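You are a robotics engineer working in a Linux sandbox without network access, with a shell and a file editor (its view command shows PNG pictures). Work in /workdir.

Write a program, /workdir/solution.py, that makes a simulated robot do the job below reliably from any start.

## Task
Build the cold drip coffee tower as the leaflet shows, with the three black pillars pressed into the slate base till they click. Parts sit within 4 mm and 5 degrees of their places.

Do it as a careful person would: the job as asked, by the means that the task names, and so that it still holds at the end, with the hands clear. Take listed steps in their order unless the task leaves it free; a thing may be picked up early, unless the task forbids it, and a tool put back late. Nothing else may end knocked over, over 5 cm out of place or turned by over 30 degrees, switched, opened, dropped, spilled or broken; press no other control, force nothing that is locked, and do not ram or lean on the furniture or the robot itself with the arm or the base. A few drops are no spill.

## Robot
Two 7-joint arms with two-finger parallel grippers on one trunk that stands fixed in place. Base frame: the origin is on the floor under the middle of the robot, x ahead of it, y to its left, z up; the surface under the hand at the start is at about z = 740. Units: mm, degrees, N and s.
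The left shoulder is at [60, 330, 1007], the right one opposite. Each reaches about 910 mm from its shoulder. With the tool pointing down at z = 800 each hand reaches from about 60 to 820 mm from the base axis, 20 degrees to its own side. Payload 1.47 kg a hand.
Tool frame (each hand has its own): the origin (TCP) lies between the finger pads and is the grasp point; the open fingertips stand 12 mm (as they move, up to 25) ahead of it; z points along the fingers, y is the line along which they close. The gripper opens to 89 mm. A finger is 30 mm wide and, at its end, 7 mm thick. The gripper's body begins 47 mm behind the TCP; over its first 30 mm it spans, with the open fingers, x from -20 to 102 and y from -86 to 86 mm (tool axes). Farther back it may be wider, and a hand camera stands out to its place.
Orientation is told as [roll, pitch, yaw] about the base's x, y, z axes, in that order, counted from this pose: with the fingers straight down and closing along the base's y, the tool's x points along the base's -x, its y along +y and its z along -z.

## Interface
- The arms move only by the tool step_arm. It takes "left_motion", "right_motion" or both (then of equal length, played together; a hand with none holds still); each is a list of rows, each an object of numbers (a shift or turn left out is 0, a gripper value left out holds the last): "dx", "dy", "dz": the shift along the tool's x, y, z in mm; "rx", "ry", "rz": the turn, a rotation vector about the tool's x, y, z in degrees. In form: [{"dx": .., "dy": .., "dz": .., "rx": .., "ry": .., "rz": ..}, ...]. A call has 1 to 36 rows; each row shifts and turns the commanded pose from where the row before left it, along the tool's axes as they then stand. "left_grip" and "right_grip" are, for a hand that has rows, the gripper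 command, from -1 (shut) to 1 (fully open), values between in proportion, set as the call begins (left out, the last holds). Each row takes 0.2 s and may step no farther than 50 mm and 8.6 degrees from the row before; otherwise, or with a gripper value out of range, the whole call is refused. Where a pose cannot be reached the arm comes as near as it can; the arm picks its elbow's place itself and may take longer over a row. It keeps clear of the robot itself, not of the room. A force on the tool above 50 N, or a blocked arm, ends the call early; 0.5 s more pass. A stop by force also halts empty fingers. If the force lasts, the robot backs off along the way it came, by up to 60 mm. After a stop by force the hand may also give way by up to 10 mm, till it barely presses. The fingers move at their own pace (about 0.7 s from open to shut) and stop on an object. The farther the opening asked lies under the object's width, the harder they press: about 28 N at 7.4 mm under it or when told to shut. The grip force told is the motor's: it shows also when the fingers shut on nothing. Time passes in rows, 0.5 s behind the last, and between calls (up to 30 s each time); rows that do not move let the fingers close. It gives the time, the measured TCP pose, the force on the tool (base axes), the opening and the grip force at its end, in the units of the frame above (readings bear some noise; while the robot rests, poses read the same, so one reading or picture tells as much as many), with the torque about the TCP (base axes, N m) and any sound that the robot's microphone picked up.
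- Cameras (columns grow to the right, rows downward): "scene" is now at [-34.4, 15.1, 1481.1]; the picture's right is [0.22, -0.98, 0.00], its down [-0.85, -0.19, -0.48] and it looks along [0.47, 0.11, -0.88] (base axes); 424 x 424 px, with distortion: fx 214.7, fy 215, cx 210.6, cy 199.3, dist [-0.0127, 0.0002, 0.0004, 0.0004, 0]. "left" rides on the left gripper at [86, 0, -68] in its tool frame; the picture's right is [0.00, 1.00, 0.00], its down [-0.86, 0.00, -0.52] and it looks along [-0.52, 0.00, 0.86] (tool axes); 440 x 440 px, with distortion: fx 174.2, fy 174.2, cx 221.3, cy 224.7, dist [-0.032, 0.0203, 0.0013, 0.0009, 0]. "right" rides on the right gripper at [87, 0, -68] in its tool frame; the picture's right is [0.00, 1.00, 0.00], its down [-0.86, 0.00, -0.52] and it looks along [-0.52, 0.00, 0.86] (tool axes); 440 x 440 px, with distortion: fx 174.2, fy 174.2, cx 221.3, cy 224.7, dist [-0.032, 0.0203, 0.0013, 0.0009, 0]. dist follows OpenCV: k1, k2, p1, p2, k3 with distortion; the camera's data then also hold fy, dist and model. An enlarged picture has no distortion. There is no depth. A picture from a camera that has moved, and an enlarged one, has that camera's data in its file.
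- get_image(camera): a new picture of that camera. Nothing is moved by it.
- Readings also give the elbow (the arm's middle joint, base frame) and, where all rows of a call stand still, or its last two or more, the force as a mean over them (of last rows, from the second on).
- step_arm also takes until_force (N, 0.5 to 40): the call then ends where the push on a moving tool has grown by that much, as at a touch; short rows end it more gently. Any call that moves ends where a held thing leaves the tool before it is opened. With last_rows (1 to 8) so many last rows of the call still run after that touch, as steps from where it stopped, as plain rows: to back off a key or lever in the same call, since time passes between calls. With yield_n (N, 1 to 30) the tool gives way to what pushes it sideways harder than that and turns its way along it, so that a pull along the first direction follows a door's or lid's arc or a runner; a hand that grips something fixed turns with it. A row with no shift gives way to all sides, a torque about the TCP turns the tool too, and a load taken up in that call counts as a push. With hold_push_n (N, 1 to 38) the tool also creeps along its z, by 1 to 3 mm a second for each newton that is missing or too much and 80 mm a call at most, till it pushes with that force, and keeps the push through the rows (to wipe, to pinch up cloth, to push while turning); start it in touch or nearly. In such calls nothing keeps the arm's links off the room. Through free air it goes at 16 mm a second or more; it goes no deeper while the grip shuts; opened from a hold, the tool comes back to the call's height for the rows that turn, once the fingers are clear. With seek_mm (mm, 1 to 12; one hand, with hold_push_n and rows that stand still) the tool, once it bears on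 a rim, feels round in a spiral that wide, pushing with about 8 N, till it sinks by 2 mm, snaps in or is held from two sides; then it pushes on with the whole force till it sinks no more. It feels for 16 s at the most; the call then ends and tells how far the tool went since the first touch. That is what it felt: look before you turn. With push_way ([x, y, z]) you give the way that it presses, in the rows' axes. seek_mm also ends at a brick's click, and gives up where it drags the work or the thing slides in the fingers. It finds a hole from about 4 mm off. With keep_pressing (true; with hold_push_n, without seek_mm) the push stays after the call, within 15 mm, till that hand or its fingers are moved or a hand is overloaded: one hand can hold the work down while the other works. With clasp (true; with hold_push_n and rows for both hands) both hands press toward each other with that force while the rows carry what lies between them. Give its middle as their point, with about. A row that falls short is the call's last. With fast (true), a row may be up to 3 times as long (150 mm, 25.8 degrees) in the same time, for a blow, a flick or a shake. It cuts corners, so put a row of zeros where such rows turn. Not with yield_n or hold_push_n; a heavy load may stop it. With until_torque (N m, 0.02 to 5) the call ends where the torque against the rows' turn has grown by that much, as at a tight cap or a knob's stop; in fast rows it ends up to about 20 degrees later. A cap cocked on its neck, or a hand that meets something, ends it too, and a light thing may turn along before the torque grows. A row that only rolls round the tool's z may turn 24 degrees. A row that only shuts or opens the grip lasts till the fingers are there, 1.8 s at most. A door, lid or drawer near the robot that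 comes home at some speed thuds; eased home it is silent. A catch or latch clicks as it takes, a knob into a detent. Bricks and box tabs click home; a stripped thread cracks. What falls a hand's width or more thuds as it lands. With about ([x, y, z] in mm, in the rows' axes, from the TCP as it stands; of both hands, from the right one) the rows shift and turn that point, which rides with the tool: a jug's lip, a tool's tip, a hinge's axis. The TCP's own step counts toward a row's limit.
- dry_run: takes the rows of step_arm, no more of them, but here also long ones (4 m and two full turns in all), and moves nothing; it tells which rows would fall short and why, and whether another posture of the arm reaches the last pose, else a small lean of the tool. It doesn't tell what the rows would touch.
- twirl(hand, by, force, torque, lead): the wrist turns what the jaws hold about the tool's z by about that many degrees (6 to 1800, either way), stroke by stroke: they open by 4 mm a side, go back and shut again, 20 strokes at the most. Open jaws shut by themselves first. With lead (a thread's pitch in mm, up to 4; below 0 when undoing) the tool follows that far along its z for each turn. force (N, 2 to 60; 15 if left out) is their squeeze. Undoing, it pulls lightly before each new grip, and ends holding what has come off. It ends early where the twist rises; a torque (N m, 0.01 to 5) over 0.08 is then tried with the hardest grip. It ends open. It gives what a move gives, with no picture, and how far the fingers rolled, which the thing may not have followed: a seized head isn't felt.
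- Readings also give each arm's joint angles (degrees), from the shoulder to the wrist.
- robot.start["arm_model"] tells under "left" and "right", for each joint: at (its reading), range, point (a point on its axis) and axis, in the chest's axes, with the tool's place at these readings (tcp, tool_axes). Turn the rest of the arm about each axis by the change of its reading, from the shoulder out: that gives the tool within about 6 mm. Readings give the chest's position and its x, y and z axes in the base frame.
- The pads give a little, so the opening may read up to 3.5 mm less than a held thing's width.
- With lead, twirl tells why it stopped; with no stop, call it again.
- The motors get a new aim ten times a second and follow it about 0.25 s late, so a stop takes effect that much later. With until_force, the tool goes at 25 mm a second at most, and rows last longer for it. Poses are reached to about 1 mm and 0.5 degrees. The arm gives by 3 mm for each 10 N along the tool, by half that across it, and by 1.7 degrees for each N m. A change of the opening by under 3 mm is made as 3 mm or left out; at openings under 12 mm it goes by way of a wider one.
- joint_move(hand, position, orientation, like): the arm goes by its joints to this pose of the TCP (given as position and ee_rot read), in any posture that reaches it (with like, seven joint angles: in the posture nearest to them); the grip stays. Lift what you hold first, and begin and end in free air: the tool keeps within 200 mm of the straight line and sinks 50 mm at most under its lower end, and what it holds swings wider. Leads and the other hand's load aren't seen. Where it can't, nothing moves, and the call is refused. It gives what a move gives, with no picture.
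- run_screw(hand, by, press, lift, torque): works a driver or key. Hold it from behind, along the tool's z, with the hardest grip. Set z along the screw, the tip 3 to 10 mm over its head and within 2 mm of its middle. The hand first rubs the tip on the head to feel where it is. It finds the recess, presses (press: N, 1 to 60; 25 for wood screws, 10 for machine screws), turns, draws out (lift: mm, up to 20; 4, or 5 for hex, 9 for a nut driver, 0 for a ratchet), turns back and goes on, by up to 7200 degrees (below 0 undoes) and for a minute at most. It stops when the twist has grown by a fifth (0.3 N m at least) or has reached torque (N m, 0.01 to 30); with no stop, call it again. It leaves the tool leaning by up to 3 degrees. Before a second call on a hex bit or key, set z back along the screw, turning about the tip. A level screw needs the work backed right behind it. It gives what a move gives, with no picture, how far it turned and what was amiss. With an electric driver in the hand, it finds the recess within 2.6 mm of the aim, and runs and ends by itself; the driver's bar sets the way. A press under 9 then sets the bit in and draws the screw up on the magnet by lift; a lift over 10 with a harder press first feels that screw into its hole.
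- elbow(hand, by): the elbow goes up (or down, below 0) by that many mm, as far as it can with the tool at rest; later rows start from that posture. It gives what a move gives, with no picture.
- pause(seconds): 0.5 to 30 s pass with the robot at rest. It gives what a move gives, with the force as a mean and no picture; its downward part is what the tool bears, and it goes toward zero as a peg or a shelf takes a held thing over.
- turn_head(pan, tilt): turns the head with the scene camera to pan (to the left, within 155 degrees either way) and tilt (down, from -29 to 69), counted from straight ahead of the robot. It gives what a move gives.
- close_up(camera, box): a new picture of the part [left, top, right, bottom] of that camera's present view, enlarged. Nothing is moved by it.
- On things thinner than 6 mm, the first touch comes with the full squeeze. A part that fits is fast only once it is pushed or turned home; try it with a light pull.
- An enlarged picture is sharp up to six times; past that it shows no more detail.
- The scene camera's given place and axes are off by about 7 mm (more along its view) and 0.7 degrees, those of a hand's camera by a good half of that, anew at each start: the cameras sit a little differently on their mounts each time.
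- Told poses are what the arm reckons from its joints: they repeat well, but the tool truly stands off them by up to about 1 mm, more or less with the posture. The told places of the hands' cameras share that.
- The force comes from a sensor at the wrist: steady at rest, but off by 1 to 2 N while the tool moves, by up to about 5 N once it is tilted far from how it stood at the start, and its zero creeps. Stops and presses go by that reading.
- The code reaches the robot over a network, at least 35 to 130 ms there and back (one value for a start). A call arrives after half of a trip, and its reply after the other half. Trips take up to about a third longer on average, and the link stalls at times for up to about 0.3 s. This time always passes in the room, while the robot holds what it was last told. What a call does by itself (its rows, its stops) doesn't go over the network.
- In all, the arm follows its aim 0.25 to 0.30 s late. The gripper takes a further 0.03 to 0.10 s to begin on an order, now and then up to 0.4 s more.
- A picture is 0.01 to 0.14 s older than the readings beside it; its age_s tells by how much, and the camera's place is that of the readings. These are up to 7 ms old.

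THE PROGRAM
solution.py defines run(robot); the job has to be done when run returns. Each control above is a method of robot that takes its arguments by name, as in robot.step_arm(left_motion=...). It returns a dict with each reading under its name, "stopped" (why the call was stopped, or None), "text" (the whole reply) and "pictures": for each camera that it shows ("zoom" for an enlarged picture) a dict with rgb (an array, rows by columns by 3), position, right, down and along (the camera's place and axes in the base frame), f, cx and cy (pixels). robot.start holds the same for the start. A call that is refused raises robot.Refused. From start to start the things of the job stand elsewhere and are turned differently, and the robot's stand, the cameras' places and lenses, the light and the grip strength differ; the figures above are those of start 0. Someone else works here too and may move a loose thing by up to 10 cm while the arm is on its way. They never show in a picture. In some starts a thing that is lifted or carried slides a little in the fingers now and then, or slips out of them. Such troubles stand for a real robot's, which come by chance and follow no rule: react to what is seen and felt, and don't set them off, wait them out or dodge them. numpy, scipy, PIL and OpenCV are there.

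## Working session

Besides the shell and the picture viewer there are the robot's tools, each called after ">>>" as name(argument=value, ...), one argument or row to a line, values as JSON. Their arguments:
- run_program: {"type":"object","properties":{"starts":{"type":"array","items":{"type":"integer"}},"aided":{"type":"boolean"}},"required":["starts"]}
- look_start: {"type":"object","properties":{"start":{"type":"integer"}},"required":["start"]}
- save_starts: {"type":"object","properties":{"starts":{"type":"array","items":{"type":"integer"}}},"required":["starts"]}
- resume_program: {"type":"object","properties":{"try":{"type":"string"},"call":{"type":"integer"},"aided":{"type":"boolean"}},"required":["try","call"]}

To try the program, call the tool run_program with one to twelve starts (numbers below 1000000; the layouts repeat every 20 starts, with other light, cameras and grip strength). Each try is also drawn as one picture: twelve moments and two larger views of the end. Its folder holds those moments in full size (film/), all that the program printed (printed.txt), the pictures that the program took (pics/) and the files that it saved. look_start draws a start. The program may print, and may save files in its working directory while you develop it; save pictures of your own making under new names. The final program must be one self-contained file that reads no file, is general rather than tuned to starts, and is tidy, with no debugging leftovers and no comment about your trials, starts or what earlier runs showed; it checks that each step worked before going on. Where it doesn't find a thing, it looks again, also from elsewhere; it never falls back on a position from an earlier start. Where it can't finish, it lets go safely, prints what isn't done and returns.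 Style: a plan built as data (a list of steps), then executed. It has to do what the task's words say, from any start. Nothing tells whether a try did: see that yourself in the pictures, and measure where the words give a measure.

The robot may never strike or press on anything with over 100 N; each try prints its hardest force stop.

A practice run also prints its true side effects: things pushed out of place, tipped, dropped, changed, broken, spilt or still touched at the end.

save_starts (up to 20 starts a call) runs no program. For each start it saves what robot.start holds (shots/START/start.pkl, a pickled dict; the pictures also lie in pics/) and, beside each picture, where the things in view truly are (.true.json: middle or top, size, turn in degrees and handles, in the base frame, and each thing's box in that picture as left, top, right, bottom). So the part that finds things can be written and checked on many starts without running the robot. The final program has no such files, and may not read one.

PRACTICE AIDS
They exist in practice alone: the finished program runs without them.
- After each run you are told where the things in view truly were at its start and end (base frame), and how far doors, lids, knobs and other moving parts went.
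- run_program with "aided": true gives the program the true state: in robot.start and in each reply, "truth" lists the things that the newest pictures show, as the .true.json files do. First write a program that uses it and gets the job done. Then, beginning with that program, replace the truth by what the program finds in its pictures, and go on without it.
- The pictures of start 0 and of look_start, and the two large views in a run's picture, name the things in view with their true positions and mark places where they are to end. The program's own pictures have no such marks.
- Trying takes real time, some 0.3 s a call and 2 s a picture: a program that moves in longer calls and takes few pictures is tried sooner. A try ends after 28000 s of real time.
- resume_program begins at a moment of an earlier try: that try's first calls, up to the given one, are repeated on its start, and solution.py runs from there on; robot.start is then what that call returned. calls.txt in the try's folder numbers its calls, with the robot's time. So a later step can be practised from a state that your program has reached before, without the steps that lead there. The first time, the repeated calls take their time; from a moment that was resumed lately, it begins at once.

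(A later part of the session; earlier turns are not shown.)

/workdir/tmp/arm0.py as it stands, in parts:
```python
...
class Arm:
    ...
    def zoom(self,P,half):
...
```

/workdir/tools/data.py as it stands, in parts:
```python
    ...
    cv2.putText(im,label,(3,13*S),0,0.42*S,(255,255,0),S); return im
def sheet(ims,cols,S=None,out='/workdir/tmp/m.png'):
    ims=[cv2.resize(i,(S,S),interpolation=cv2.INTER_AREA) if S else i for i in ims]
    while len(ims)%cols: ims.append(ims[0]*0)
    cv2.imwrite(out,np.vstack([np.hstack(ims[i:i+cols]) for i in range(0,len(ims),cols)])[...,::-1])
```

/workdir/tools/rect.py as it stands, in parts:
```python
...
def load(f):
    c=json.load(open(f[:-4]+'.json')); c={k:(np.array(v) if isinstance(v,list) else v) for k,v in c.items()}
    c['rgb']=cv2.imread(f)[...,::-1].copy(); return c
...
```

>>> run_program(
  starts=[2000,2001,2002,2003,2004,2005,2006,2007,2008,2009],
)

```text
start 2000: the program ran to its end; ended at 778 s after 370 calls; force stops 0; side effects: none; picture: runs/020_start2000/film.png
truly, at the start (base frame, mm): slate base middle [494.0, 193.0, 755.0], turned 179.0 degrees; brass pillar middle [411.0, -10.0, 797.0], turned -90.0 degrees; brass pillar middle [521.0, -10.0, 797.0], turned -90.0 degrees; brass pillar middle [631.0, -10.0, 797.0], turned -90.0 degrees; walnut deck middle [439.0, 465.0, 765.0], turned -90.0 degrees; walnut deck middle [603.0, 465.0, 765.0], turned -90.0 degrees; glass beaker middle [657.0, -69.0, 782.0], turned -94.0 degrees; grounds cup middle [533.0, -189.0, 797.0], turned -90.0 degrees; drip screen middle [495.0, -115.0, 761.0], turned 71.0 degrees; water tank middle [400.0, -211.0, 796.0], turned 150.0 degrees; tank lid middle [400.0, -74.0, 763.0], turned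 -11.0 degrees; black pillar middle [411.0, 330.0, 815.0], turned -90.0 degrees; black pillar middle [521.0, 330.0, 815.0], turned -90.0 degrees; black pillar middle [631.0, 330.0, 815.0], turned -90.0 degrees; bamboo peg board middle [521.0, -105.0, 763.0], turned -90.0 degrees; bamboo rack board middle [521.0, 425.0, 751.0], turned -90.0 degrees
truly, at the end (base frame, mm): slate base middle [494.0, 193.0, 755.0], turned 179.0 degrees; brass pillar middle [495.0, 145.0, 919.0], turned 70.0 degrees; brass pillar middle [558.0, 223.0, 919.0], turned 20.0 degrees; brass pillar middle [434.0, 224.0, 919.0], turned -79.0 degrees; walnut deck middle [495.0, 185.0, 959.0], turned 179.0 degrees; walnut deck middle [495.0, 186.0, 864.0], turned 180.0 degrees; glass beaker middle [494.0, 201.0, 798.0], turned -3.0 degrees; grounds cup middle [496.0, 201.0, 881.0], turned -159.0 degrees; drip screen middle [495.0, 200.0, 910.0], turned -149.0 degrees; water tank middle [495.0, 201.0, 978.0], turned -68.0 degrees; tank lid middle [495.0, 201.0, 1035.0], turned 109.0 degrees; black pillar middle [494.0, 144.0, 817.0], turned 162.0 degrees; black pillar middle [433.0, 223.0, 817.0], turned -79.0 degrees; black pillar middle [557.0, 222.0, 817.0], turned 168.0 degrees; bamboo peg board middle [521.0, -105.0, 763.0], turned -90.0 degrees; bamboo rack board middle [521.0, 425.0, 751.0], turned -90.0 degrees

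start 2001: the program ran to its end; ended at 786 s after 359 calls; force stops 0; side effects: none; picture: runs/020_start2001/film.png
truly, at the start (base frame, mm): slate base middle [588.0, 164.0, 755.0], turned 115.0 degrees; brass pillar middle [461.0, -10.0, 797.0], turned -90.0 degrees; brass pillar middle [571.0, -10.0, 797.0], turned -90.0 degrees; brass pillar middle [681.0, -10.0, 797.0], turned -90.0 degrees; walnut deck middle [489.0, 465.0, 765.0], turned -90.0 degrees; walnut deck middle [653.0, 465.0, 765.0], turned -90.0 degrees; glass beaker middle [648.0, -72.0, 782.0], turned -56.0 degrees; grounds cup middle [583.0, -189.0, 797.0], turned -90.0 degrees; drip screen middle [404.0, -115.0, 759.0], turned 63.0 degrees; water tank middle [679.0, -189.0, 800.0], turned -90.0 degrees; tank lid middle [440.0, -208.0, 763.0], turned 62.0 degrees; black pillar middle [461.0, 330.0, 815.0], turned -90.0 degrees; black pillar middle [571.0, 330.0, 815.0], turned -90.0 degrees; black pillar middle [681.0, 330.0, 815.0], turned -90.0 degrees; bamboo rack board middle [571.0, 425.0, 751.0], turned -90.0 degrees; bamboo peg board middle [571.0, -105.0, 763.0], turned -90.0 degrees
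truly, at the end (base frame, mm): slate base middle [588.0, 164.0, 755.0], turned 115.0 degrees; brass pillar middle [590.0, 233.0, 919.0], turned -170.0 degrees; brass pillar middle [642.0, 121.0, 919.0], turned 180.0 degrees; brass pillar middle [545.0, 145.0, 919.0], turned -96.0 degrees; walnut deck middle [582.0, 160.0, 864.0], turned 115.0 degrees; walnut deck middle [582.0, 161.0, 959.0], turned 115.0 degrees; glass beaker middle [595.0, 167.0, 798.0], turned -85.0 degrees; grounds cup middle [596.0, 168.0, 881.0], turned 10.0 degrees; drip screen middle [597.0, 167.0, 910.0], turned -75.0 degrees; water tank middle [596.0, 167.0, 978.0], turned 40.0 degrees; tank lid middle [596.0, 168.0, 1035.0], turned -178.0 degrees; black pillar middle [641.0, 120.0, 817.0], turned 89.0 degrees; black pillar middle [590.0, 233.0, 817.0], turned 49.0 degrees; black pillar middle [545.0, 144.0, 817.0], turned 159.0 degrees; bamboo peg board middle [571.0, -105.0, 763.0], turned -90.0 degrees; bamboo rack board middle [571.0, 425.0, 751.0], turned -90.0 degrees

start 2002: the program ran to its end; ended at 936 s after 416 calls; force stops 0; side effects: none; picture: runs/020_start2002/film.png
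truly, at the start (base frame, mm): slate base middle [567.0, 206.0, 755.0], turned 38.0 degrees; brass pillar middle [511.0, 40.0, 797.0], turned -90.0 degrees; brass pillar middle [621.0, 40.0, 797.0], turned -90.0 degrees; brass pillar middle [731.0, 40.0, 797.0], turned -90.0 degrees; walnut deck middle [539.0, 515.0, 765.0], turned -90.0 degrees; walnut deck middle [703.0, 515.0, 765.0], turned -90.0 degrees; glass beaker middle [711.0, -63.0, 782.0], turned -90.0 degrees; grounds cup middle [633.0, -139.0, 797.0], turned -90.0 degrees; drip screen middle [598.0, -54.0, 761.0], turned 150.0 degrees; water tank middle [729.0, -139.0, 800.0], turned -90.0 degrees; tank lid middle [466.0, -149.0, 763.0], turned -137.0 degrees; black pillar middle [511.0, 380.0, 815.0], turned -90.0 degrees; black pillar middle [621.0, 380.0, 815.0], turned -90.0 degrees; black pillar middle [731.0, 380.0, 815.0], turned -90.0 degrees; bamboo peg board middle [621.0, -55.0, 763.0], turned -90.0 degrees; bamboo rack board middle [621.0, 475.0, 751.0], turned -90.0 degrees
truly, at the end (base frame, mm): slate base middle [567.0, 206.0, 755.0], turned 37.0 degrees; brass pillar middle [634.0, 221.0, 919.0], turned 160.0 degrees; brass pillar middle [536.0, 146.0, 919.0], turned -59.0 degrees; brass pillar middle [537.0, 245.0, 919.0], turned 10.0 degrees; walnut deck middle [562.0, 213.0, 864.0], turned 37.0 degrees; walnut deck middle [563.0, 213.0, 959.0], turned 37.0 degrees; glass beaker middle [572.0, 201.0, 798.0], turned -20.0 degrees; grounds cup middle [571.0, 201.0, 881.0], turned 40.0 degrees; drip screen middle [572.0, 200.0, 910.0], turned 71.0 degrees; water tank middle [572.0, 201.0, 978.0], turned 10.0 degrees; tank lid middle [572.0, 200.0, 1035.0], turned 149.0 degrees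; black pillar middle [634.0, 220.0, 817.0], turned 21.0 degrees; black pillar middle [536.0, 145.0, 817.0], turned 85.0 degrees; black pillar middle [537.0, 244.0, 817.0], turned -140.0 degrees; bamboo peg board middle [621.0, -55.0, 763.0], turned -90.0 degrees; bamboo rack board middle [621.0, 475.0, 751.0], turned -90.0 degrees

start 2003: the program ran to its end; ended at 801 s after 362 calls; force stops 0; side effects: none; picture: runs/020_start2003/film.png
truly, at the start (base frame, mm): slate base middle [600.0, 50.0, 755.0], turned 74.0 degrees; brass pillar middle [491.0, -107.0, 797.0], turned -90.0 degrees; brass pillar middle [601.0, -107.0, 797.0], turned -90.0 degrees; brass pillar middle [711.0, -106.0, 797.0], turned -90.0 degrees; walnut deck middle [496.0, 354.0, 765.0], turned -85.0 degrees; walnut deck middle [660.0, 368.0, 765.0], turned -85.0 degrees; glass beaker middle [716.0, -169.0, 782.0], turned 100.0 degrees; grounds cup middle [614.0, -285.0, 797.0], turned -90.0 degrees; drip screen middle [610.0, -205.0, 761.0], turned -112.0 degrees; water tank middle [710.0, -285.0, 800.0], turned -90.0 degrees; tank lid middle [459.0, -213.0, 763.0], turned -108.0 degrees; black pillar middle [481.0, 217.0, 815.0], turned -85.0 degrees; black pillar middle [590.0, 227.0, 815.0], turned -85.0 degrees; black pillar middle [700.0, 236.0, 815.0], turned -85.0 degrees; bamboo rack board middle [582.0, 321.0, 751.0], turned -85.0 degrees; bamboo peg board middle [601.0, -202.0, 763.0], turned -90.0 degrees
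truly, at the end (base frame, mm): slate base middle [600.0, 50.0, 755.0], turned 74.0 degrees; brass pillar middle [648.0, 101.0, 919.0], turned 172.0 degrees; brass pillar middle [613.0, -19.0, 919.0], turned -79.0 degrees; brass pillar middle [555.0, 63.0, 919.0], turned -118.0 degrees; walnut deck middle [594.0, 52.0, 959.0], turned 74.0 degrees; walnut deck middle [594.0, 52.0, 864.0], turned 74.0 degrees; glass beaker middle [608.0, 49.0, 798.0], turned 82.0 degrees; grounds cup middle [610.0, 47.0, 881.0], turned -38.0 degrees; drip screen middle [610.0, 46.0, 910.0], turned 30.0 degrees; water tank middle [610.0, 48.0, 978.0], turned 21.0 degrees; tank lid middle [610.0, 48.0, 1035.0], turned 13.0 degrees; black pillar middle [612.0, -18.0, 817.0], turned -40.0 degrees; black pillar middle [646.0, 101.0, 817.0], turned 121.0 degrees; black pillar middle [554.0, 63.0, 817.0], turned -10.0 degrees; bamboo peg board middle [601.0, -202.0, 763.0], turned -90.0 degrees; bamboo rack board middle [582.0, 321.0, 751.0], turned -85.0 degrees

start 2004: the program ran to its end; ended at 743 s after 350 calls; force stops 0; side effects: none; picture: runs/020_start2004/film.png
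truly, at the start (base frame, mm): slate base middle [459.0, 56.0, 755.0], turned -4.0 degrees; brass pillar middle [411.0, -110.0, 797.0], turned -90.0 degrees; brass pillar middle [521.0, -110.0, 797.0], turned -90.0 degrees; brass pillar middle [631.0, -110.0, 797.0], turned -90.0 degrees; walnut deck middle [439.0, 365.0, 765.0], turned -90.0 degrees; walnut deck middle [603.0, 365.0, 765.0], turned -90.0 degrees; glass beaker middle [588.0, -195.0, 782.0], turned -170.0 degrees; grounds cup middle [533.0, -289.0, 797.0], turned -90.0 degrees; drip screen middle [488.0, -171.0, 761.0], turned 143.0 degrees; water tank middle [629.0, -289.0, 800.0], turned -90.0 degrees; tank lid middle [362.0, -266.0, 763.0], turned 0.0 degrees; black pillar middle [411.0, 230.0, 815.0], turned -90.0 degrees; black pillar middle [521.0, 230.0, 815.0], turned -90.0 degrees; black pillar middle [631.0, 230.0, 815.0], turned -90.0 degrees; bamboo peg board middle [521.0, -205.0, 763.0], turned -90.0 degrees; bamboo rack board middle [521.0, 325.0, 751.0], turned -90.0 degrees
truly, at the end (base frame, mm): slate base middle [459.0, 56.0, 755.0], turned -4.0 degrees; brass pillar middle [462.0, 104.0, 918.0], turned 40.0 degrees; brass pillar middle [395.0, 30.0, 918.0], turned -40.0 degrees; brass pillar middle [519.0, 22.0, 919.0], turned -41.0 degrees; walnut deck middle [460.0, 64.0, 864.0], turned -4.0 degrees; walnut deck middle [459.0, 64.0, 959.0], turned -4.0 degrees; glass beaker middle [459.0, 49.0, 798.0], turned 150.0 degrees; drip screen middle [460.0, 50.0, 910.0], turned -92.0 degrees; water tank middle [458.0, 49.0, 978.0], turned 69.0 degrees; tank lid middle [458.0, 48.0, 1035.0], turned 170.0 degrees; black pillar middle [462.0, 104.0, 817.0], turned 18.0 degrees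; black pillar middle [519.0, 22.0, 817.0], turned 159.0 degrees; black pillar middle [395.0, 31.0, 817.0], turned 51.0 degrees; bamboo peg board middle [521.0, -205.0, 763.0], turned -90.0 degrees; bamboo rack board middle [521.0, 325.0, 751.0], turned -90.0 degrees

start 2005: the program ran to its end; ended at 767 s after 361 calls; force stops 0; side effects: none; picture: runs/020_start2005/film.png
truly, at the start (base frame, mm): slate base middle [510.0, 172.0, 755.0], turned 30.0 degrees; brass pillar middle [411.0, -10.0, 797.0], turned -90.0 degrees; brass pillar middle [521.0, -10.0, 797.0], turned -90.0 degrees; brass pillar middle [631.0, -10.0, 797.0], turned -90.0 degrees; walnut deck middle [439.0, 465.0, 765.0], turned -90.0 degrees; walnut deck middle [603.0, 465.0, 765.0], turned -90.0 degrees; glass beaker middle [603.0, -113.0, 782.0], turned -179.0 degrees; grounds cup middle [533.0, -189.0, 797.0], turned -90.0 degrees; drip screen middle [397.0, -203.0, 761.0], turned -114.0 degrees; water tank middle [629.0, -189.0, 800.0], turned -90.0 degrees; tank lid middle [515.0, -102.0, 763.0], turned -109.0 degrees; black pillar middle [411.0, 330.0, 815.0], turned -90.0 degrees; black pillar middle [521.0, 330.0, 815.0], turned -90.0 degrees; black pillar middle [631.0, 330.0, 815.0], turned -90.0 degrees; bamboo peg board middle [521.0, -105.0, 763.0], turned -90.0 degrees; bamboo rack board middle [521.0, 425.0, 751.0], turned -90.0 degrees
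truly, at the end (base frame, mm): slate base middle [510.0, 172.0, 755.0], turned 30.0 degrees; brass pillar middle [579.0, 179.0, 919.0], turned 11.0 degrees; brass pillar middle [471.0, 116.0, 919.0], turned 0.0 degrees; brass pillar middle [485.0, 215.0, 919.0], turned 70.0 degrees; walnut deck middle [505.0, 180.0, 864.0], turned 30.0 degrees; walnut deck middle [505.0, 179.0, 959.0], turned 30.0 degrees; glass beaker middle [514.0, 167.0, 798.0], turned -29.0 degrees; grounds cup middle [514.0, 167.0, 881.0], turned 53.0 degrees; drip screen middle [514.0, 167.0, 910.0], turned 38.0 degrees; water tank middle [513.0, 167.0, 978.0], turned -180.0 degrees; tank lid middle [513.0, 167.0, 1035.0], turned 31.0 degrees; black pillar middle [485.0, 214.0, 817.0], turned 89.0 degrees; black pillar middle [471.0, 116.0, 817.0], turned -100.0 degrees; black pillar middle [578.0, 178.0, 817.0], turned 62.0 degrees; bamboo peg board middle [521.0, -105.0, 763.0], turned -90.0 degrees; bamboo rack board middle [521.0, 425.0, 751.0], turned -90.0 degrees

start 2006: the program ran to its end; ended at 762 s after 353 calls; force stops 0; side effects: none; picture: runs/020_start2006/film.png
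truly, at the start (base frame, mm): slate base middle [595.0, 127.0, 755.0], turned -172.0 degrees; brass pillar middle [511.0, -60.0, 797.0], turned -90.0 degrees; brass pillar middle [621.0, -60.0, 797.0], turned -90.0 degrees; brass pillar middle [731.0, -60.0, 797.0], turned -90.0 degrees; walnut deck middle [538.0, 416.0, 765.0], turned -88.0 degrees; walnut deck middle [702.0, 422.0, 765.0], turned -88.0 degrees; glass beaker middle [721.0, -140.0, 782.0], turned -90.0 degrees; grounds cup middle [633.0, -239.0, 797.0], turned -90.0 degrees; drip screen middle [467.0, -260.0, 761.0], turned -16.0 degrees; water tank middle [729.0, -239.0, 800.0], turned -90.0 degrees; tank lid middle [452.0, -148.0, 762.0], turned 18.0 degrees; black pillar middle [516.0, 280.0, 815.0], turned -88.0 degrees; black pillar middle [626.0, 284.0, 815.0], turned -88.0 degrees; black pillar middle [736.0, 289.0, 815.0], turned -88.0 degrees; bamboo peg board middle [621.0, -155.0, 763.0], turned -90.0 degrees
truly, at the end (base frame, mm): slate base middle [595.0, 127.0, 755.0], turned -172.0 degrees; brass pillar middle [530.0, 147.0, 919.0], turned 10.0 degrees; brass pillar middle [653.0, 166.0, 919.0], turned 180.0 degrees; brass pillar middle [602.0, 79.0, 919.0], turned -29.0 degrees; walnut deck middle [596.0, 118.0, 864.0], turned -172.0 degrees; walnut deck middle [596.0, 119.0, 959.0], turned -172.0 degrees; glass beaker middle [595.0, 135.0, 798.0], turned -120.0 degrees; grounds cup middle [595.0, 135.0, 881.0], turned 0.0 degrees; drip screen middle [595.0, 135.0, 910.0], turned 137.0 degrees; water tank middle [595.0, 134.0, 978.0], turned -100.0 degrees; tank lid middle [595.0, 135.0, 1035.0], turned -72.0 degrees; black pillar middle [653.0, 165.0, 817.0], turned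 -99.0 degrees; black pillar middle [530.0, 147.0, 817.0], turned 21.0 degrees; black pillar middle [603.0, 79.0, 817.0], turned 21.0 degrees; bamboo peg board middle [621.0, -155.0, 763.0], turned -90.0 degrees; bamboo rack board middle [622.0, 379.0, 751.0], turned -88.0 degrees

start 2007: the program ran to its end; ended at 853 s after 385 calls; force stops 0; side effects: none; picture: runs/020_start2007/film.png
truly, at the start (base frame, mm): slate base middle [556.0, 159.0, 755.0], turned 143.0 degrees; brass pillar middle [411.0, -10.0, 797.0], turned -90.0 degrees; brass pillar middle [521.0, -10.0, 797.0], turned -90.0 degrees; brass pillar middle [631.0, -10.0, 797.0], turned -90.0 degrees; walnut deck middle [450.0, 463.0, 765.0], turned -92.0 degrees; walnut deck middle [614.0, 457.0, 765.0], turned -92.0 degrees; glass beaker middle [441.0, -208.0, 782.0], turned 125.0 degrees; grounds cup middle [533.0, -189.0, 797.0], turned -90.0 degrees; drip screen middle [581.0, -121.0, 761.0], turned 98.0 degrees; water tank middle [629.0, -189.0, 800.0], turned -90.0 degrees; tank lid middle [429.0, -113.0, 763.0], turned 144.0 degrees; black pillar middle [416.0, 330.0, 815.0], turned -92.0 degrees; black pillar middle [526.0, 325.0, 815.0], turned -92.0 degrees; black pillar middle [636.0, 321.0, 815.0], turned -92.0 degrees; bamboo peg board middle [521.0, -105.0, 763.0], turned -90.0 degrees; bamboo rack board middle [530.0, 420.0, 751.0], turned -92.0 degrees
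truly, at the end (base frame, mm): slate base middle [556.0, 159.0, 755.0], turned 143.0 degrees; brass pillar middle [524.0, 221.0, 919.0], turned 71.0 degrees; brass pillar middle [624.0, 145.0, 919.0], turned 130.0 degrees; brass pillar middle [526.0, 121.0, 919.0], turned -100.0 degrees; walnut deck middle [551.0, 153.0, 864.0], turned 143.0 degrees; walnut deck middle [551.0, 152.0, 959.0], turned 143.0 degrees; glass beaker middle [560.0, 166.0, 798.0], turned 25.0 degrees; grounds cup middle [560.0, 166.0, 881.0], turned 0.0 degrees; drip screen middle [560.0, 167.0, 910.0], turned -136.0 degrees; water tank middle [560.0, 166.0, 978.0], turned -170.0 degrees; tank lid middle [561.0, 166.0, 1035.0], turned 54.0 degrees; black pillar middle [526.0, 120.0, 817.0], turned -179.0 degrees; black pillar middle [623.0, 145.0, 817.0], turned -90.0 degrees; black pillar middle [524.0, 220.0, 817.0], turned 61.0 degrees; bamboo peg board middle [521.0, -105.0, 763.0], turned -90.0 degrees; bamboo rack board middle [530.0, 420.0, 751.0], turned -92.0 degrees

start 2008: the program ran to its end; ended at 776 s after 376 calls; force stops 0; side effects: none; picture: runs/020_start2008/film.png
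truly, at the start (base frame, mm): slate base middle [465.0, 111.0, 755.0], turned -29.0 degrees; brass pillar middle [435.0, -61.0, 797.0], turned -90.0 degrees; brass pillar middle [545.0, -62.0, 797.0], turned -90.0 degrees; brass pillar middle [655.0, -63.0, 797.0], turned -90.0 degrees; walnut deck middle [434.0, 410.0, 765.0], turned -89.0 degrees; walnut deck middle [598.0, 413.0, 765.0], turned -89.0 degrees; glass beaker middle [618.0, -134.0, 782.0], turned -84.0 degrees; grounds cup middle [555.0, -241.0, 797.0], turned -90.0 degrees; drip screen middle [510.0, -151.0, 761.0], turned 118.0 degrees; water tank middle [651.0, -242.0, 800.0], turned -90.0 degrees; tank lid middle [387.0, -170.0, 763.0], turned 73.0 degrees; black pillar middle [408.0, 275.0, 815.0], turned -89.0 degrees; black pillar middle [518.0, 276.0, 815.0], turned -89.0 degrees; black pillar middle [628.0, 278.0, 815.0], turned -89.0 degrees; bamboo peg board middle [544.0, -157.0, 763.0], turned -90.0 degrees; bamboo rack board middle [517.0, 371.0, 751.0], turned -89.0 degrees
truly, at the end (base frame, mm): slate base middle [465.0, 111.0, 755.0], turned -29.0 degrees; brass pillar middle [488.0, 154.0, 919.0], turned 170.0 degrees; brass pillar middle [506.0, 57.0, 919.0], turned -60.0 degrees; brass pillar middle [396.0, 115.0, 919.0], turned 141.0 degrees; walnut deck middle [469.0, 119.0, 959.0], turned -28.0 degrees; walnut deck middle [469.0, 119.0, 864.0], turned -28.0 degrees; glass beaker middle [461.0, 105.0, 798.0], turned -34.0 degrees; grounds cup middle [462.0, 105.0, 881.0], turned -50.0 degrees; drip screen middle [462.0, 106.0, 910.0], turned -154.0 degrees; water tank middle [462.0, 105.0, 978.0], turned -10.0 degrees; tank lid middle [461.0, 105.0, 1035.0], turned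 -37.0 degrees; black pillar middle [488.0, 154.0, 817.0], turned -108.0 degrees; black pillar middle [396.0, 115.0, 817.0], turned 130.0 degrees; black pillar middle [505.0, 56.0, 817.0], turned 110.0 degrees; bamboo peg board middle [544.0, -157.0, 763.0], turned -90.0 degrees; bamboo rack board middle [517.0, 371.0, 751.0], turned -89.0 degrees

start 2009: the program ran to its end; ended at 1124 s after 450 calls; force stops 0; side effects: none; picture: runs/020_start2009/film.png
truly, at the start (base frame, mm): slate base middle [433.0, 57.0, 755.0], turned 37.0 degrees; brass pillar middle [417.0, -109.0, 797.0], turned -91.0 degrees; brass pillar middle [527.0, -112.0, 797.0], turned -91.0 degrees; brass pillar middle [637.0, -115.0, 797.0], turned -91.0 degrees; walnut deck middle [435.0, 355.0, 765.0], turned -85.0 degrees; walnut deck middle [598.0, 368.0, 765.0], turned -85.0 degrees; glass beaker middle [673.0, -198.0, 782.0], turned 178.0 degrees; grounds cup middle [535.0, -291.0, 797.0], turned -91.0 degrees; drip screen middle [488.0, -217.0, 761.0], turned -56.0 degrees; water tank middle [631.0, -294.0, 800.0], turned -91.0 degrees; tank lid middle [450.0, -301.0, 763.0], turned 115.0 degrees; black pillar middle [418.0, 218.0, 815.0], turned -85.0 degrees; black pillar middle [528.0, 227.0, 815.0], turned -85.0 degrees; black pillar middle [637.0, 236.0, 815.0], turned -85.0 degrees; bamboo peg board middle [525.0, -207.0, 763.0], turned -91.0 degrees; bamboo rack board middle [520.0, 322.0, 751.0], turned -85.0 degrees
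truly, at the end (base frame, mm): slate base middle [434.0, 57.0, 755.0], turned 37.0 degrees; brass pillar middle [405.0, 96.0, 919.0], turned 141.0 degrees; brass pillar middle [403.0, -4.0, 919.0], turned 102.0 degrees; brass pillar middle [501.0, 70.0, 919.0], turned -147.0 degrees; walnut deck middle [430.0, 62.0, 959.0], turned 37.0 degrees; walnut deck middle [429.0, 62.0, 864.0], turned 37.0 degrees; glass beaker middle [439.0, 51.0, 798.0], turned -136.0 degrees; grounds cup middle [439.0, 51.0, 881.0], turned 20.0 degrees; drip screen middle [439.0, 51.0, 910.0], turned 86.0 degrees; water tank middle [440.0, 50.0, 978.0], turned 90.0 degrees; tank lid middle [440.0, 50.0, 1035.0], turned -123.0 degrees; black pillar middle [404.0, 95.0, 817.0], turned 112.0 degrees; black pillar middle [402.0, -4.0, 817.0], turned 112.0 degrees; black pillar middle [501.0, 71.0, 817.0], turned -119.0 degrees; bamboo peg board middle [525.0, -207.0, 763.0], turned -91.0 degrees; bamboo rack board middle [520.0, 322.0, 751.0], turned -85.0 degrees
```

```bash
cd /workdir; cp solution.py tmp/solution_020.py; ls runs/020_start2009 runs/020_start2009/film; ls runs/020_start2009/pics | head -4; head -c 1500 runs/020_start2009/calls.txt; wc -c runs/020_*/printed.txt; grep -c . runs/020_start2009/calls.txt; grep -il 'thud\|left the tool' runs/020_*/*.txt
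```

```text
runs/020_start2009:
calls.txt
film
film.png
pics
printed.txt
solution.py

runs/020_start2009/film:
00_0s.png
01_35s.png
02_78s.png
03_134s.png
04_203s.png
05_273s.png
06_353s.png
07_441s.png
08_550s.png
09_759s.png
10_942s.png
11_1124s.png
000_left.json
000_left.png
000_right.json
000_right.png
1 1.4 s step_arm
2 2.8 s step_arm
3 6.3 s joint_move
4 10.2 s joint_move
5 10.2 s close_up
6 10.3 s close_up
7 21.6 s step_arm
8 23.0 s step_arm
9 25.0 s step_arm
10 25.1 s close_up
11 27.7 s step_arm
12 27.8 s close_up
13 31.0 s step_arm
14 31.1 s close_up
15 34.5 s step_arm
16 34.6 s close_up
17 36.4 s step_arm
18 36.5 s close_up
19 40.0 s step_arm
20 40.0 s close_up
21 65.0 s step_arm
22 66.3 s joint_move
23 68.3 s step_arm
24 68.3 s close_up
25 71.0 s step_arm
26 71.0 s close_up
27 74.3 s step_arm
28 74.3 s close_up
29 77.8 s step_arm
30 77.9 s close_up
31 79.8 s step_arm
32 79.8 s close_up
33 83.3 s step_arm
34 83.3 s close_up
35 106.7 s step_arm
36 107.7 s step_arm
37 112.6 s step_arm
38 112.7 s close_up
39 113.9 s step_arm
40 116.7 s step_arm
41 118.2 s step_arm
42 120.5 s step_arm
43 120.6 s close_up
44 123.9 s step_arm
45 127.3 s step_arm
46 128.8 s pause
47 130.4 s pause
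48 131.7 s step_arm
49 134.1 s step_arm
50 136.0 s step_arm
51 136.0 s close_up
52 139.1 s step_arm
53 139.1 s close_up
54 153.5 s step_arm
55 153.5 s close_up
56 156.6 s step_arm
57 156.6 s close_up
58 168.7 s step_arm
59 168.8 s close_up
60 172.0 s step_arm
61 172.0 s close_up
62 186.9 s step_arm
63 186.9 s close_up
64 190.0 s step_arm
65 190.1 s close_up
66 202.6 s step_arm
67 205.3 s step_arm
68 205.4 s close_up
69 208.5 s step_arm
70 208.6 s close_up
71 224.9 s step_arm
72 224.9 s close_up
73 228.0 s step_arm
74 228.1 s close_up
75 238.4 s step_arm
76 238.4 s close_up
77 241.5 s step_arm
78 2410 runs/020_start2000/printed.txt
0 runs/020_start2001/printed.txt
0 runs/020_start2002/printed.txt
0 runs/020_start2003/printed.txt
0 runs/020_start2004/printed.txt
0 runs/020_start2005/printed.txt
0 runs/020_start2006/printed.txt
0 runs/020_start2007/printed.txt
0 runs/020_start2008/printed.txt
0 runs/020_start2009/printed.txt
0 total
450
```

View /workdir/runs/020_start2009/film.png

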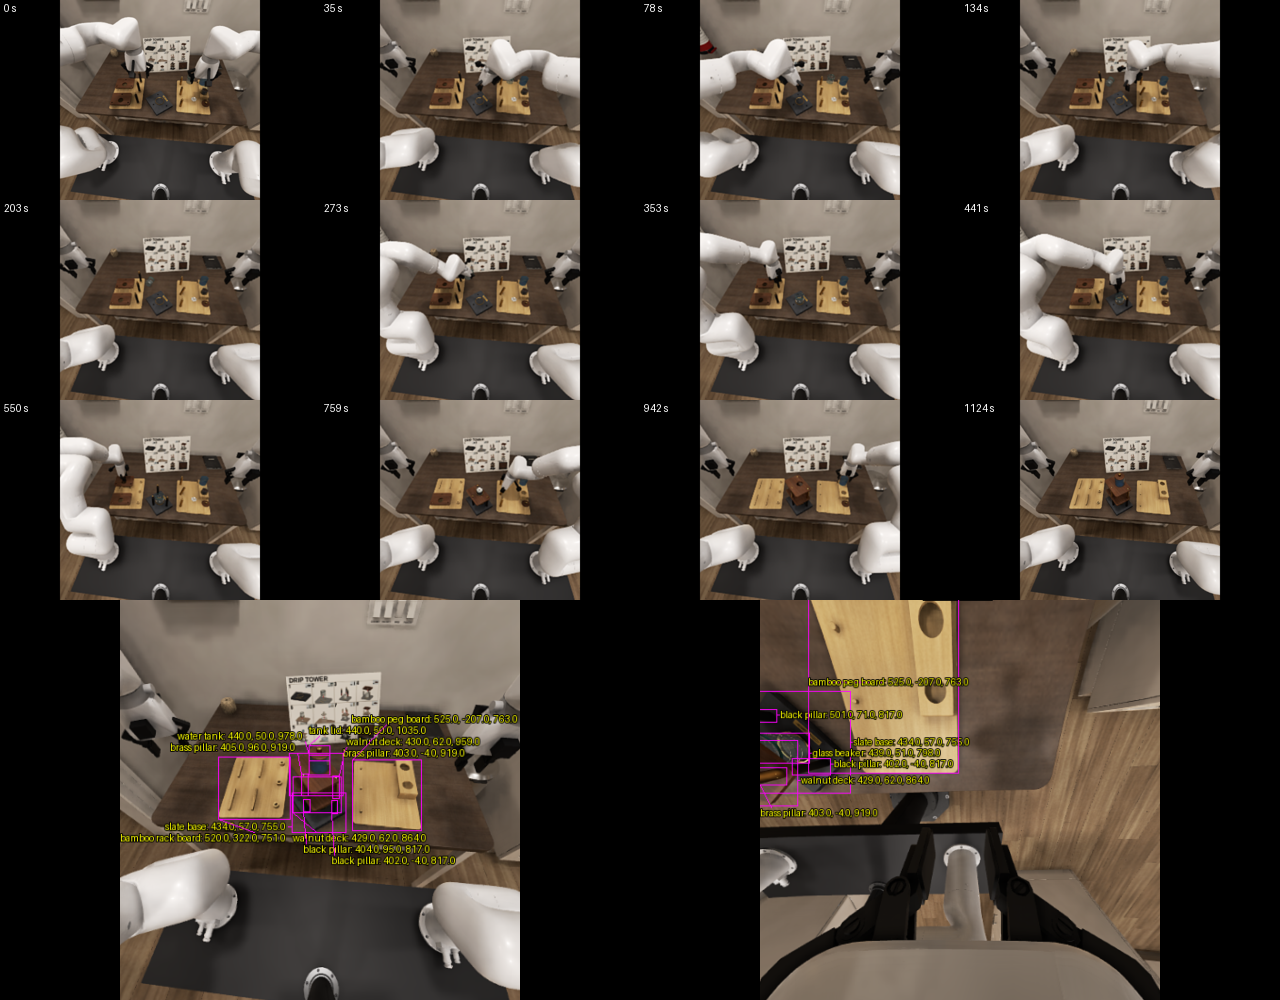

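```bash
cd /workdir && for d in runs/020_*; do echo $d $(grep pause $d/calls.txt | awk 'NR%2==1{printf "#%s@%s ", $1, $2}'); done
cat > tmp/w2.py <<'E'
import pickle,glob,numpy as np
S=[(-62,-22),(62,-22),(0,56)]
W={'glass beaker':[(0,0,798)],'black pillar':[(*s,817) for s in S],'brass pillar':[(*s,918.7) for s in S],'walnut deck':[(0,15.5,864),(0,15.5,959)],'grounds cup':[(0,0,881)],'drip screen':[(0,0,910)],'water tank':[(0,0,978)],'tank lid':[(0,0,1035)]}
for f in sorted(glob.glob('runs/01[79]_*/data.pkl')):
    d=pickle.load(open(f,'rb')); last={}
    base=None
    for h in d['shots'][-12:]:
        for t in h['truth']:
            if t['name']=='slate base': base=t
    c=np.array(base['centre']); a=np.radians(base['yaw']); R=np.array([[np.cos(a),-np.sin(a)],[np.sin(a),np.cos(a)]])
    for h in d['shots'][-40:]:
        for t in h['truth']:
            if t['name'] in W:
                e=[np.array(t['centre'])-[*(c[:2]+R@[x,y-7.5]),z] for x,y,z in W[t['name']]]; i=int(np.argmin([np.linalg.norm(v) for v in e]))
                if np.linalg.norm(e[i])<6: last[t['name'].split()[0 if 'pillar' in t['name'] else 1][:3]+str(i)]=(np.linalg.norm(e[i]),t['tilt'])
    print(f[5:18],' '.join(f'{k}:{v[0]:.1f}' for k,v in sorted(last.items())),'tilt',max(v[1]%180 for v in last.values()))
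E
python3 tmp/w2.py
```

```text
runs/020_start2000 #367@771.5
runs/020_start2001 #356@778.9
runs/020_start2002 #381@812.1 #413@928.5
runs/020_start2003 #360@795.1
runs/020_start2004 #348@738.2
runs/020_start2005 #358@760.2
runs/020_start2006 #351@756.6
runs/020_start2007 #274@608.1 #285@637.4 #295@663.3 #305@688.9 #383@847.9
runs/020_start2008 #374@770.8
runs/020_start2009 #46@128.8 #292@684.1 #417@1003.0 #447@1116.1
017_start1001 bea0:0.3 bla0:1.1 bla1:1.5 bla2:0.5 bra0:1.1 bra1:0.7 bra2:0.9 cup0:1.2 dec0:0.7 dec1:0.5 lid0:2.4 scr0:1.7 tan0:1.5 tilt 1
017_start1002 bea0:1.0 bla0:0.7 bla1:0.9 bla2:0.3 bra0:0.7 bra1:1.4 bra2:0.9 cup0:1.0 dec0:0.7 dec1:0.3 lid0:0.6 scr0:0.4 tan0:0.6 tilt 0
017_start1004 bea0:0.7 bla0:0.1 bla1:0.3 bla2:0.7 bra0:0.3 bra1:0.4 bra2:0.8 cup0:1.6 dec0:1.1 dec1:0.4 lid0:0.7 scr0:2.1 tan0:0.7 tilt 0
017_start1006 bea0:1.4 bla0:0.3 bla1:0.8 bla2:0.3 bra0:1.8 bra1:0.8 bra2:1.0 cup0:0.6 dec0:0.9 dec1:0.1 lid0:0.6 scr0:1.1 tan0:0.6 tilt 1
017_start1007 bea0:0.5 bla0:0.4 bla1:0.3 bla2:0.3 bra0:1.1 bra1:0.8 bra2:1.4 cup0:2.7 dec0:0.9 dec1:1.9 lid0:3.6 scr0:3.6 tan0:2.7 tilt 1
017_start1009 bea0:1.1 bla0:1.0 bla1:0.4 bla2:0.9 bra0:1.6 bra1:0.8 bra2:1.3 cup0:1.1 dec0:0.6 dec1:1.8 lid0:2.5 scr0:2.0 tan0:1.8 tilt 1
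017_start1013 bea0:0.9 bla0:0.6 bla1:0.6 bla2:0.6 bra0:0.7 bra1:1.1 bra2:1.3 cup0:2.3 dec0:1.3 dec1:1.7 lid0:2.3 scr0:1.6 tan0:2.3 tilt 0
017_start1016 bea0:0.6 bla0:0.8 bla1:0.3 bla2:0.3 bra0:0.7 bra1:1.4 bra2:0.4 cup0:1.6 dec0:0.9 dec1:0.1 lid0:1.2 scr0:1.2 tan0:1.6 tilt 0
019_start1040 bea0:1.0 bla0:0.8 bla1:0.7 bla2:1.0 bra0:0.7 bra1:0.8 bra2:1.0 cup0:0.5 dec0:1.0 dec1:1.5 lid0:1.7 scr0:1.5 tan0:2.4 tilt 0
019_start1043 bea0:1.2 bla0:0.8 bla1:0.7 bla2:0.7 bra0:0.8 bra1:0.8 bra2:1.5 cup0:0.8 dec0:1.4 dec1:1.4 lid0:1.0 scr0:0.2 tan0:1.0 tilt 0
019_start1045 bea0:0.9 bla0:0.5 bla1:0.7 bla2:0.8 bra0:1.1 bra1:0.8 bra2:1.3 cup0:0.9 dec0:1.0 dec1:1.1 lid0:1.5 scr0:1.7 tan0:1.5 tilt 0
019_start1048 bea0:1.4 bla0:0.5 bla1:0.9 bla2:0.8 bra0:0.6 bra1:0.9 bra2:0.8 cup0:1.7 dec0:0.1 dec1:1.0 lid0:0.7 scr0:2.6 tan0:1.5 tilt 0
019_start1050 bea0:2.1 bla0:0.7 bla1:1.5 bla2:0.7 bra0:0.7 bra1:2.2 bra2:0.8 cup0:1.3 dec0:1.4 dec1:1.4 lid0:1.3 scr0:2.0 tan0:2.1 tilt 1
019_start1051 bea0:0.6 bla0:0.6 bla1:0.5 bla2:0.4 bra0:0.7 bra1:1.3 bra2:1.3 cup0:0.9 dec0:0.9 dec1:0.3 lid0:1.9 scr0:0.9 tan0:1.9 tilt 1
019_start1052 bea0:1.5 bla0:0.4 bla1:0.2 bla2:0.8 bra0:0.5 bra1:0.4 bra2:0.9 cup0:0.6 dec0:1.3 dec1:0.3 lid0:1.6 scr0:0.6 tan0:0.8 tilt 0
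019_start1054 bea0:1.1 bla0:1.1 bla1:0.3 bla2:0.3 bra0:1.5 bra1:0.9 bra2:1.7 cup0:1.9 dec0:0.8 dec1:0.8 lid0:1.9 scr0:2.6 tan0:1.6 tilt 0
019_start1055 bea0:0.9 bla0:0.7 bla1:0.2 bla2:0.6 bra0:0.8 bra1:0.9 bra2:0.9 cup0:0.9 dec0:0.6 dec1:0.4 lid0:0.9 scr0:0.8 tan0:0.9 tilt 0
019_start1057 bea0:0.8 bla0:1.1 bla1:0.8 bla2:0.4 bra0:2.4 bra1:1.5 bra2:0.9 cup0:2.3 dec0:1.6 dec1:0.3 lid0:0.8 scr0:3.1 tan0:0.6 tilt 0
019_start1058 bea0:1.4 bla0:0.8 bla1:0.7 bla2:0.9 bra0:0.9 bra1:0.8 bra2:1.9 cup0:1.4 dec0:1.1 dec1:1.5 lid0:1.4 scr0:2.6 tan0:1.7 tilt 0
019_start1059 bea0:0.6 bla0:0.7 bla1:0.9 bla2:0.7 bra0:1.8 bra1:0.6 bra2:1.7 cup0:1.5 dec0:0.6 dec1:1.2 lid0:2.0 scr0:2.4 tan0:2.0 tilt 1
```

```bash
cd /workdir && sed -n 255,330p runs/020_start2007/calls.txt | awk '{printf "%s:%s:%s ", $1,$2,substr($4,1,2)}'; echo; ls runs/020_start2007/pics | tail -8; cat tools/mont.py; cat runs/020_start2007/pics/$(ls runs/020_start2007/pics | grep json | sed -n 60p)
```

```text
255:569.4:cl 256:570.7:st 257:574.7:st 258:575.7:st 259:576.7:st 260:577.9:st 261:580.3:st 262:580.4:cl 263:584.7:st 264:587.5:st 265:587.6:cl 266:588.3:cl 267:592.8:st 268:594.8:st 269:595.8:st 270:600.1:st 271:601.5:st 272:604.9:st 273:605.0:cl 274:608.1:pa 275:609.7:pa 276:613.2:st 277:615.5:st 278:615.6:cl 279:618.7:st 280:618.7:cl 281:627.7:st 282:627.8:cl 283:630.9:st 284:630.9:cl 285:637.4:pa 286:639.0:pa 287:642.0:st 288:642.1:cl 289:645.3:st 290:645.3:cl 291:653.8:st 292:653.9:cl 293:657.0:st 294:657.1:cl 295:663.3:pa 296:664.9:pa 297:667.9:st 298:668.0:cl 299:671.1:st 300:671.1:cl 301:679.5:st 302:679.5:cl 303:682.6:st 304:682.7:cl 305:688.9:pa 306:690.5:pa 307:693.5:st 308:693.6:cl 309:696.7:st 310:696.8:cl 311:705.4:st 312:705.5:cl 313:708.5:st 314:708.6:cl 315:716.1:st 316:716.2:cl 317:720.5:st 318:720.6:cl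 319:722.0:st 320:726.0:st 321:727.0:st 322:728.7:st 323:731.1:st 324:731.2:cl 325:733.8:st 326:738.4:st 327:738.4:cl 328:739.1:cl 329:741.6:st 330:743.6:st 
416_zoom.json
416_zoom.png
419_zoom.json
419_zoom.png
420_zoom.json
420_zoom.png
426_zoom.json
426_zoom.png
import sys
from PIL import Image, ImageDraw
def mont(fs,out,cols=3,scale=1.0):
    ims=[Image.open(f).convert('RGB') for f in fs]
    w=int(max(i.size[0] for i in ims)*scale);h=int(max(i.size[1] for i in ims)*scale)
    rows=(len(ims)+cols-1)//cols
    M=Image.new('RGB',(w*cols,h*rows))
    for k,(i,f) in enumerate(zip(ims,fs)):
        i=i.resize((int(i.size[0]*scale),int(i.size[1]*scale)),Image.LANCZOS)
        ImageDraw.Draw(i).text((2,2),f[-28:],fill=(255,255,0))
        M.paste(i,(w*(k%cols),h*(k//cols)))
    M.save(out)
if __name__=='__main__':
    mont(sys.argv[4:],sys.argv[1],int(sys.argv[2]),float(sys.argv[3]))
{"position": [623.1, 147.3, 1107.6], "right": [0.1694, -0.9855, 0.0109], "down": [-0.9735, -0.1657, 0.1576], "along": [-0.1535, -0.0373, -0.9874], "f": 678.1, "cx": 226.8, "cy": 4.7, "age_s": 0.041}
```

```bash
cd /workdir && cat > tools/callpics.py <<'E'
"""callpics.py RUN COLS SIZE first last : montage of the close-ups between two call numbers"""
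import sys,glob,cv2,numpy as np
run,cols,S,a,b=sys.argv[1],*map(int,sys.argv[2:6])
calls=[l.split() for l in open(f'/workdir/runs/{run}/calls.txt')]; zs=[int(c[0]) for c in calls if c[-1]=='close_up']
fs=sorted(glob.glob(f'/workdir/runs/{run}/pics/*zoom.png')); assert len(fs)==len(zs),(len(fs),len(zs))
ims=[]
for n,f in zip(zs,fs):
    if a<=n<=b:
        im=cv2.resize(cv2.imread(f),(S,S),interpolation=cv2.INTER_AREA); cv2.putText(im,f'#{n}',(2,14),0,0.5,(0,255,0),1); ims.append(im)
while len(ims)%cols: ims.append(ims[0]*0)
cv2.imwrite('/workdir/tmp/m.png',np.vstack([np.hstack(ims[i:i+cols]) for i in range(0,len(ims),cols)]))
E
python3 tools/callpics.py 020_start2007 4 330 262 290
```

```text
(no output)
```

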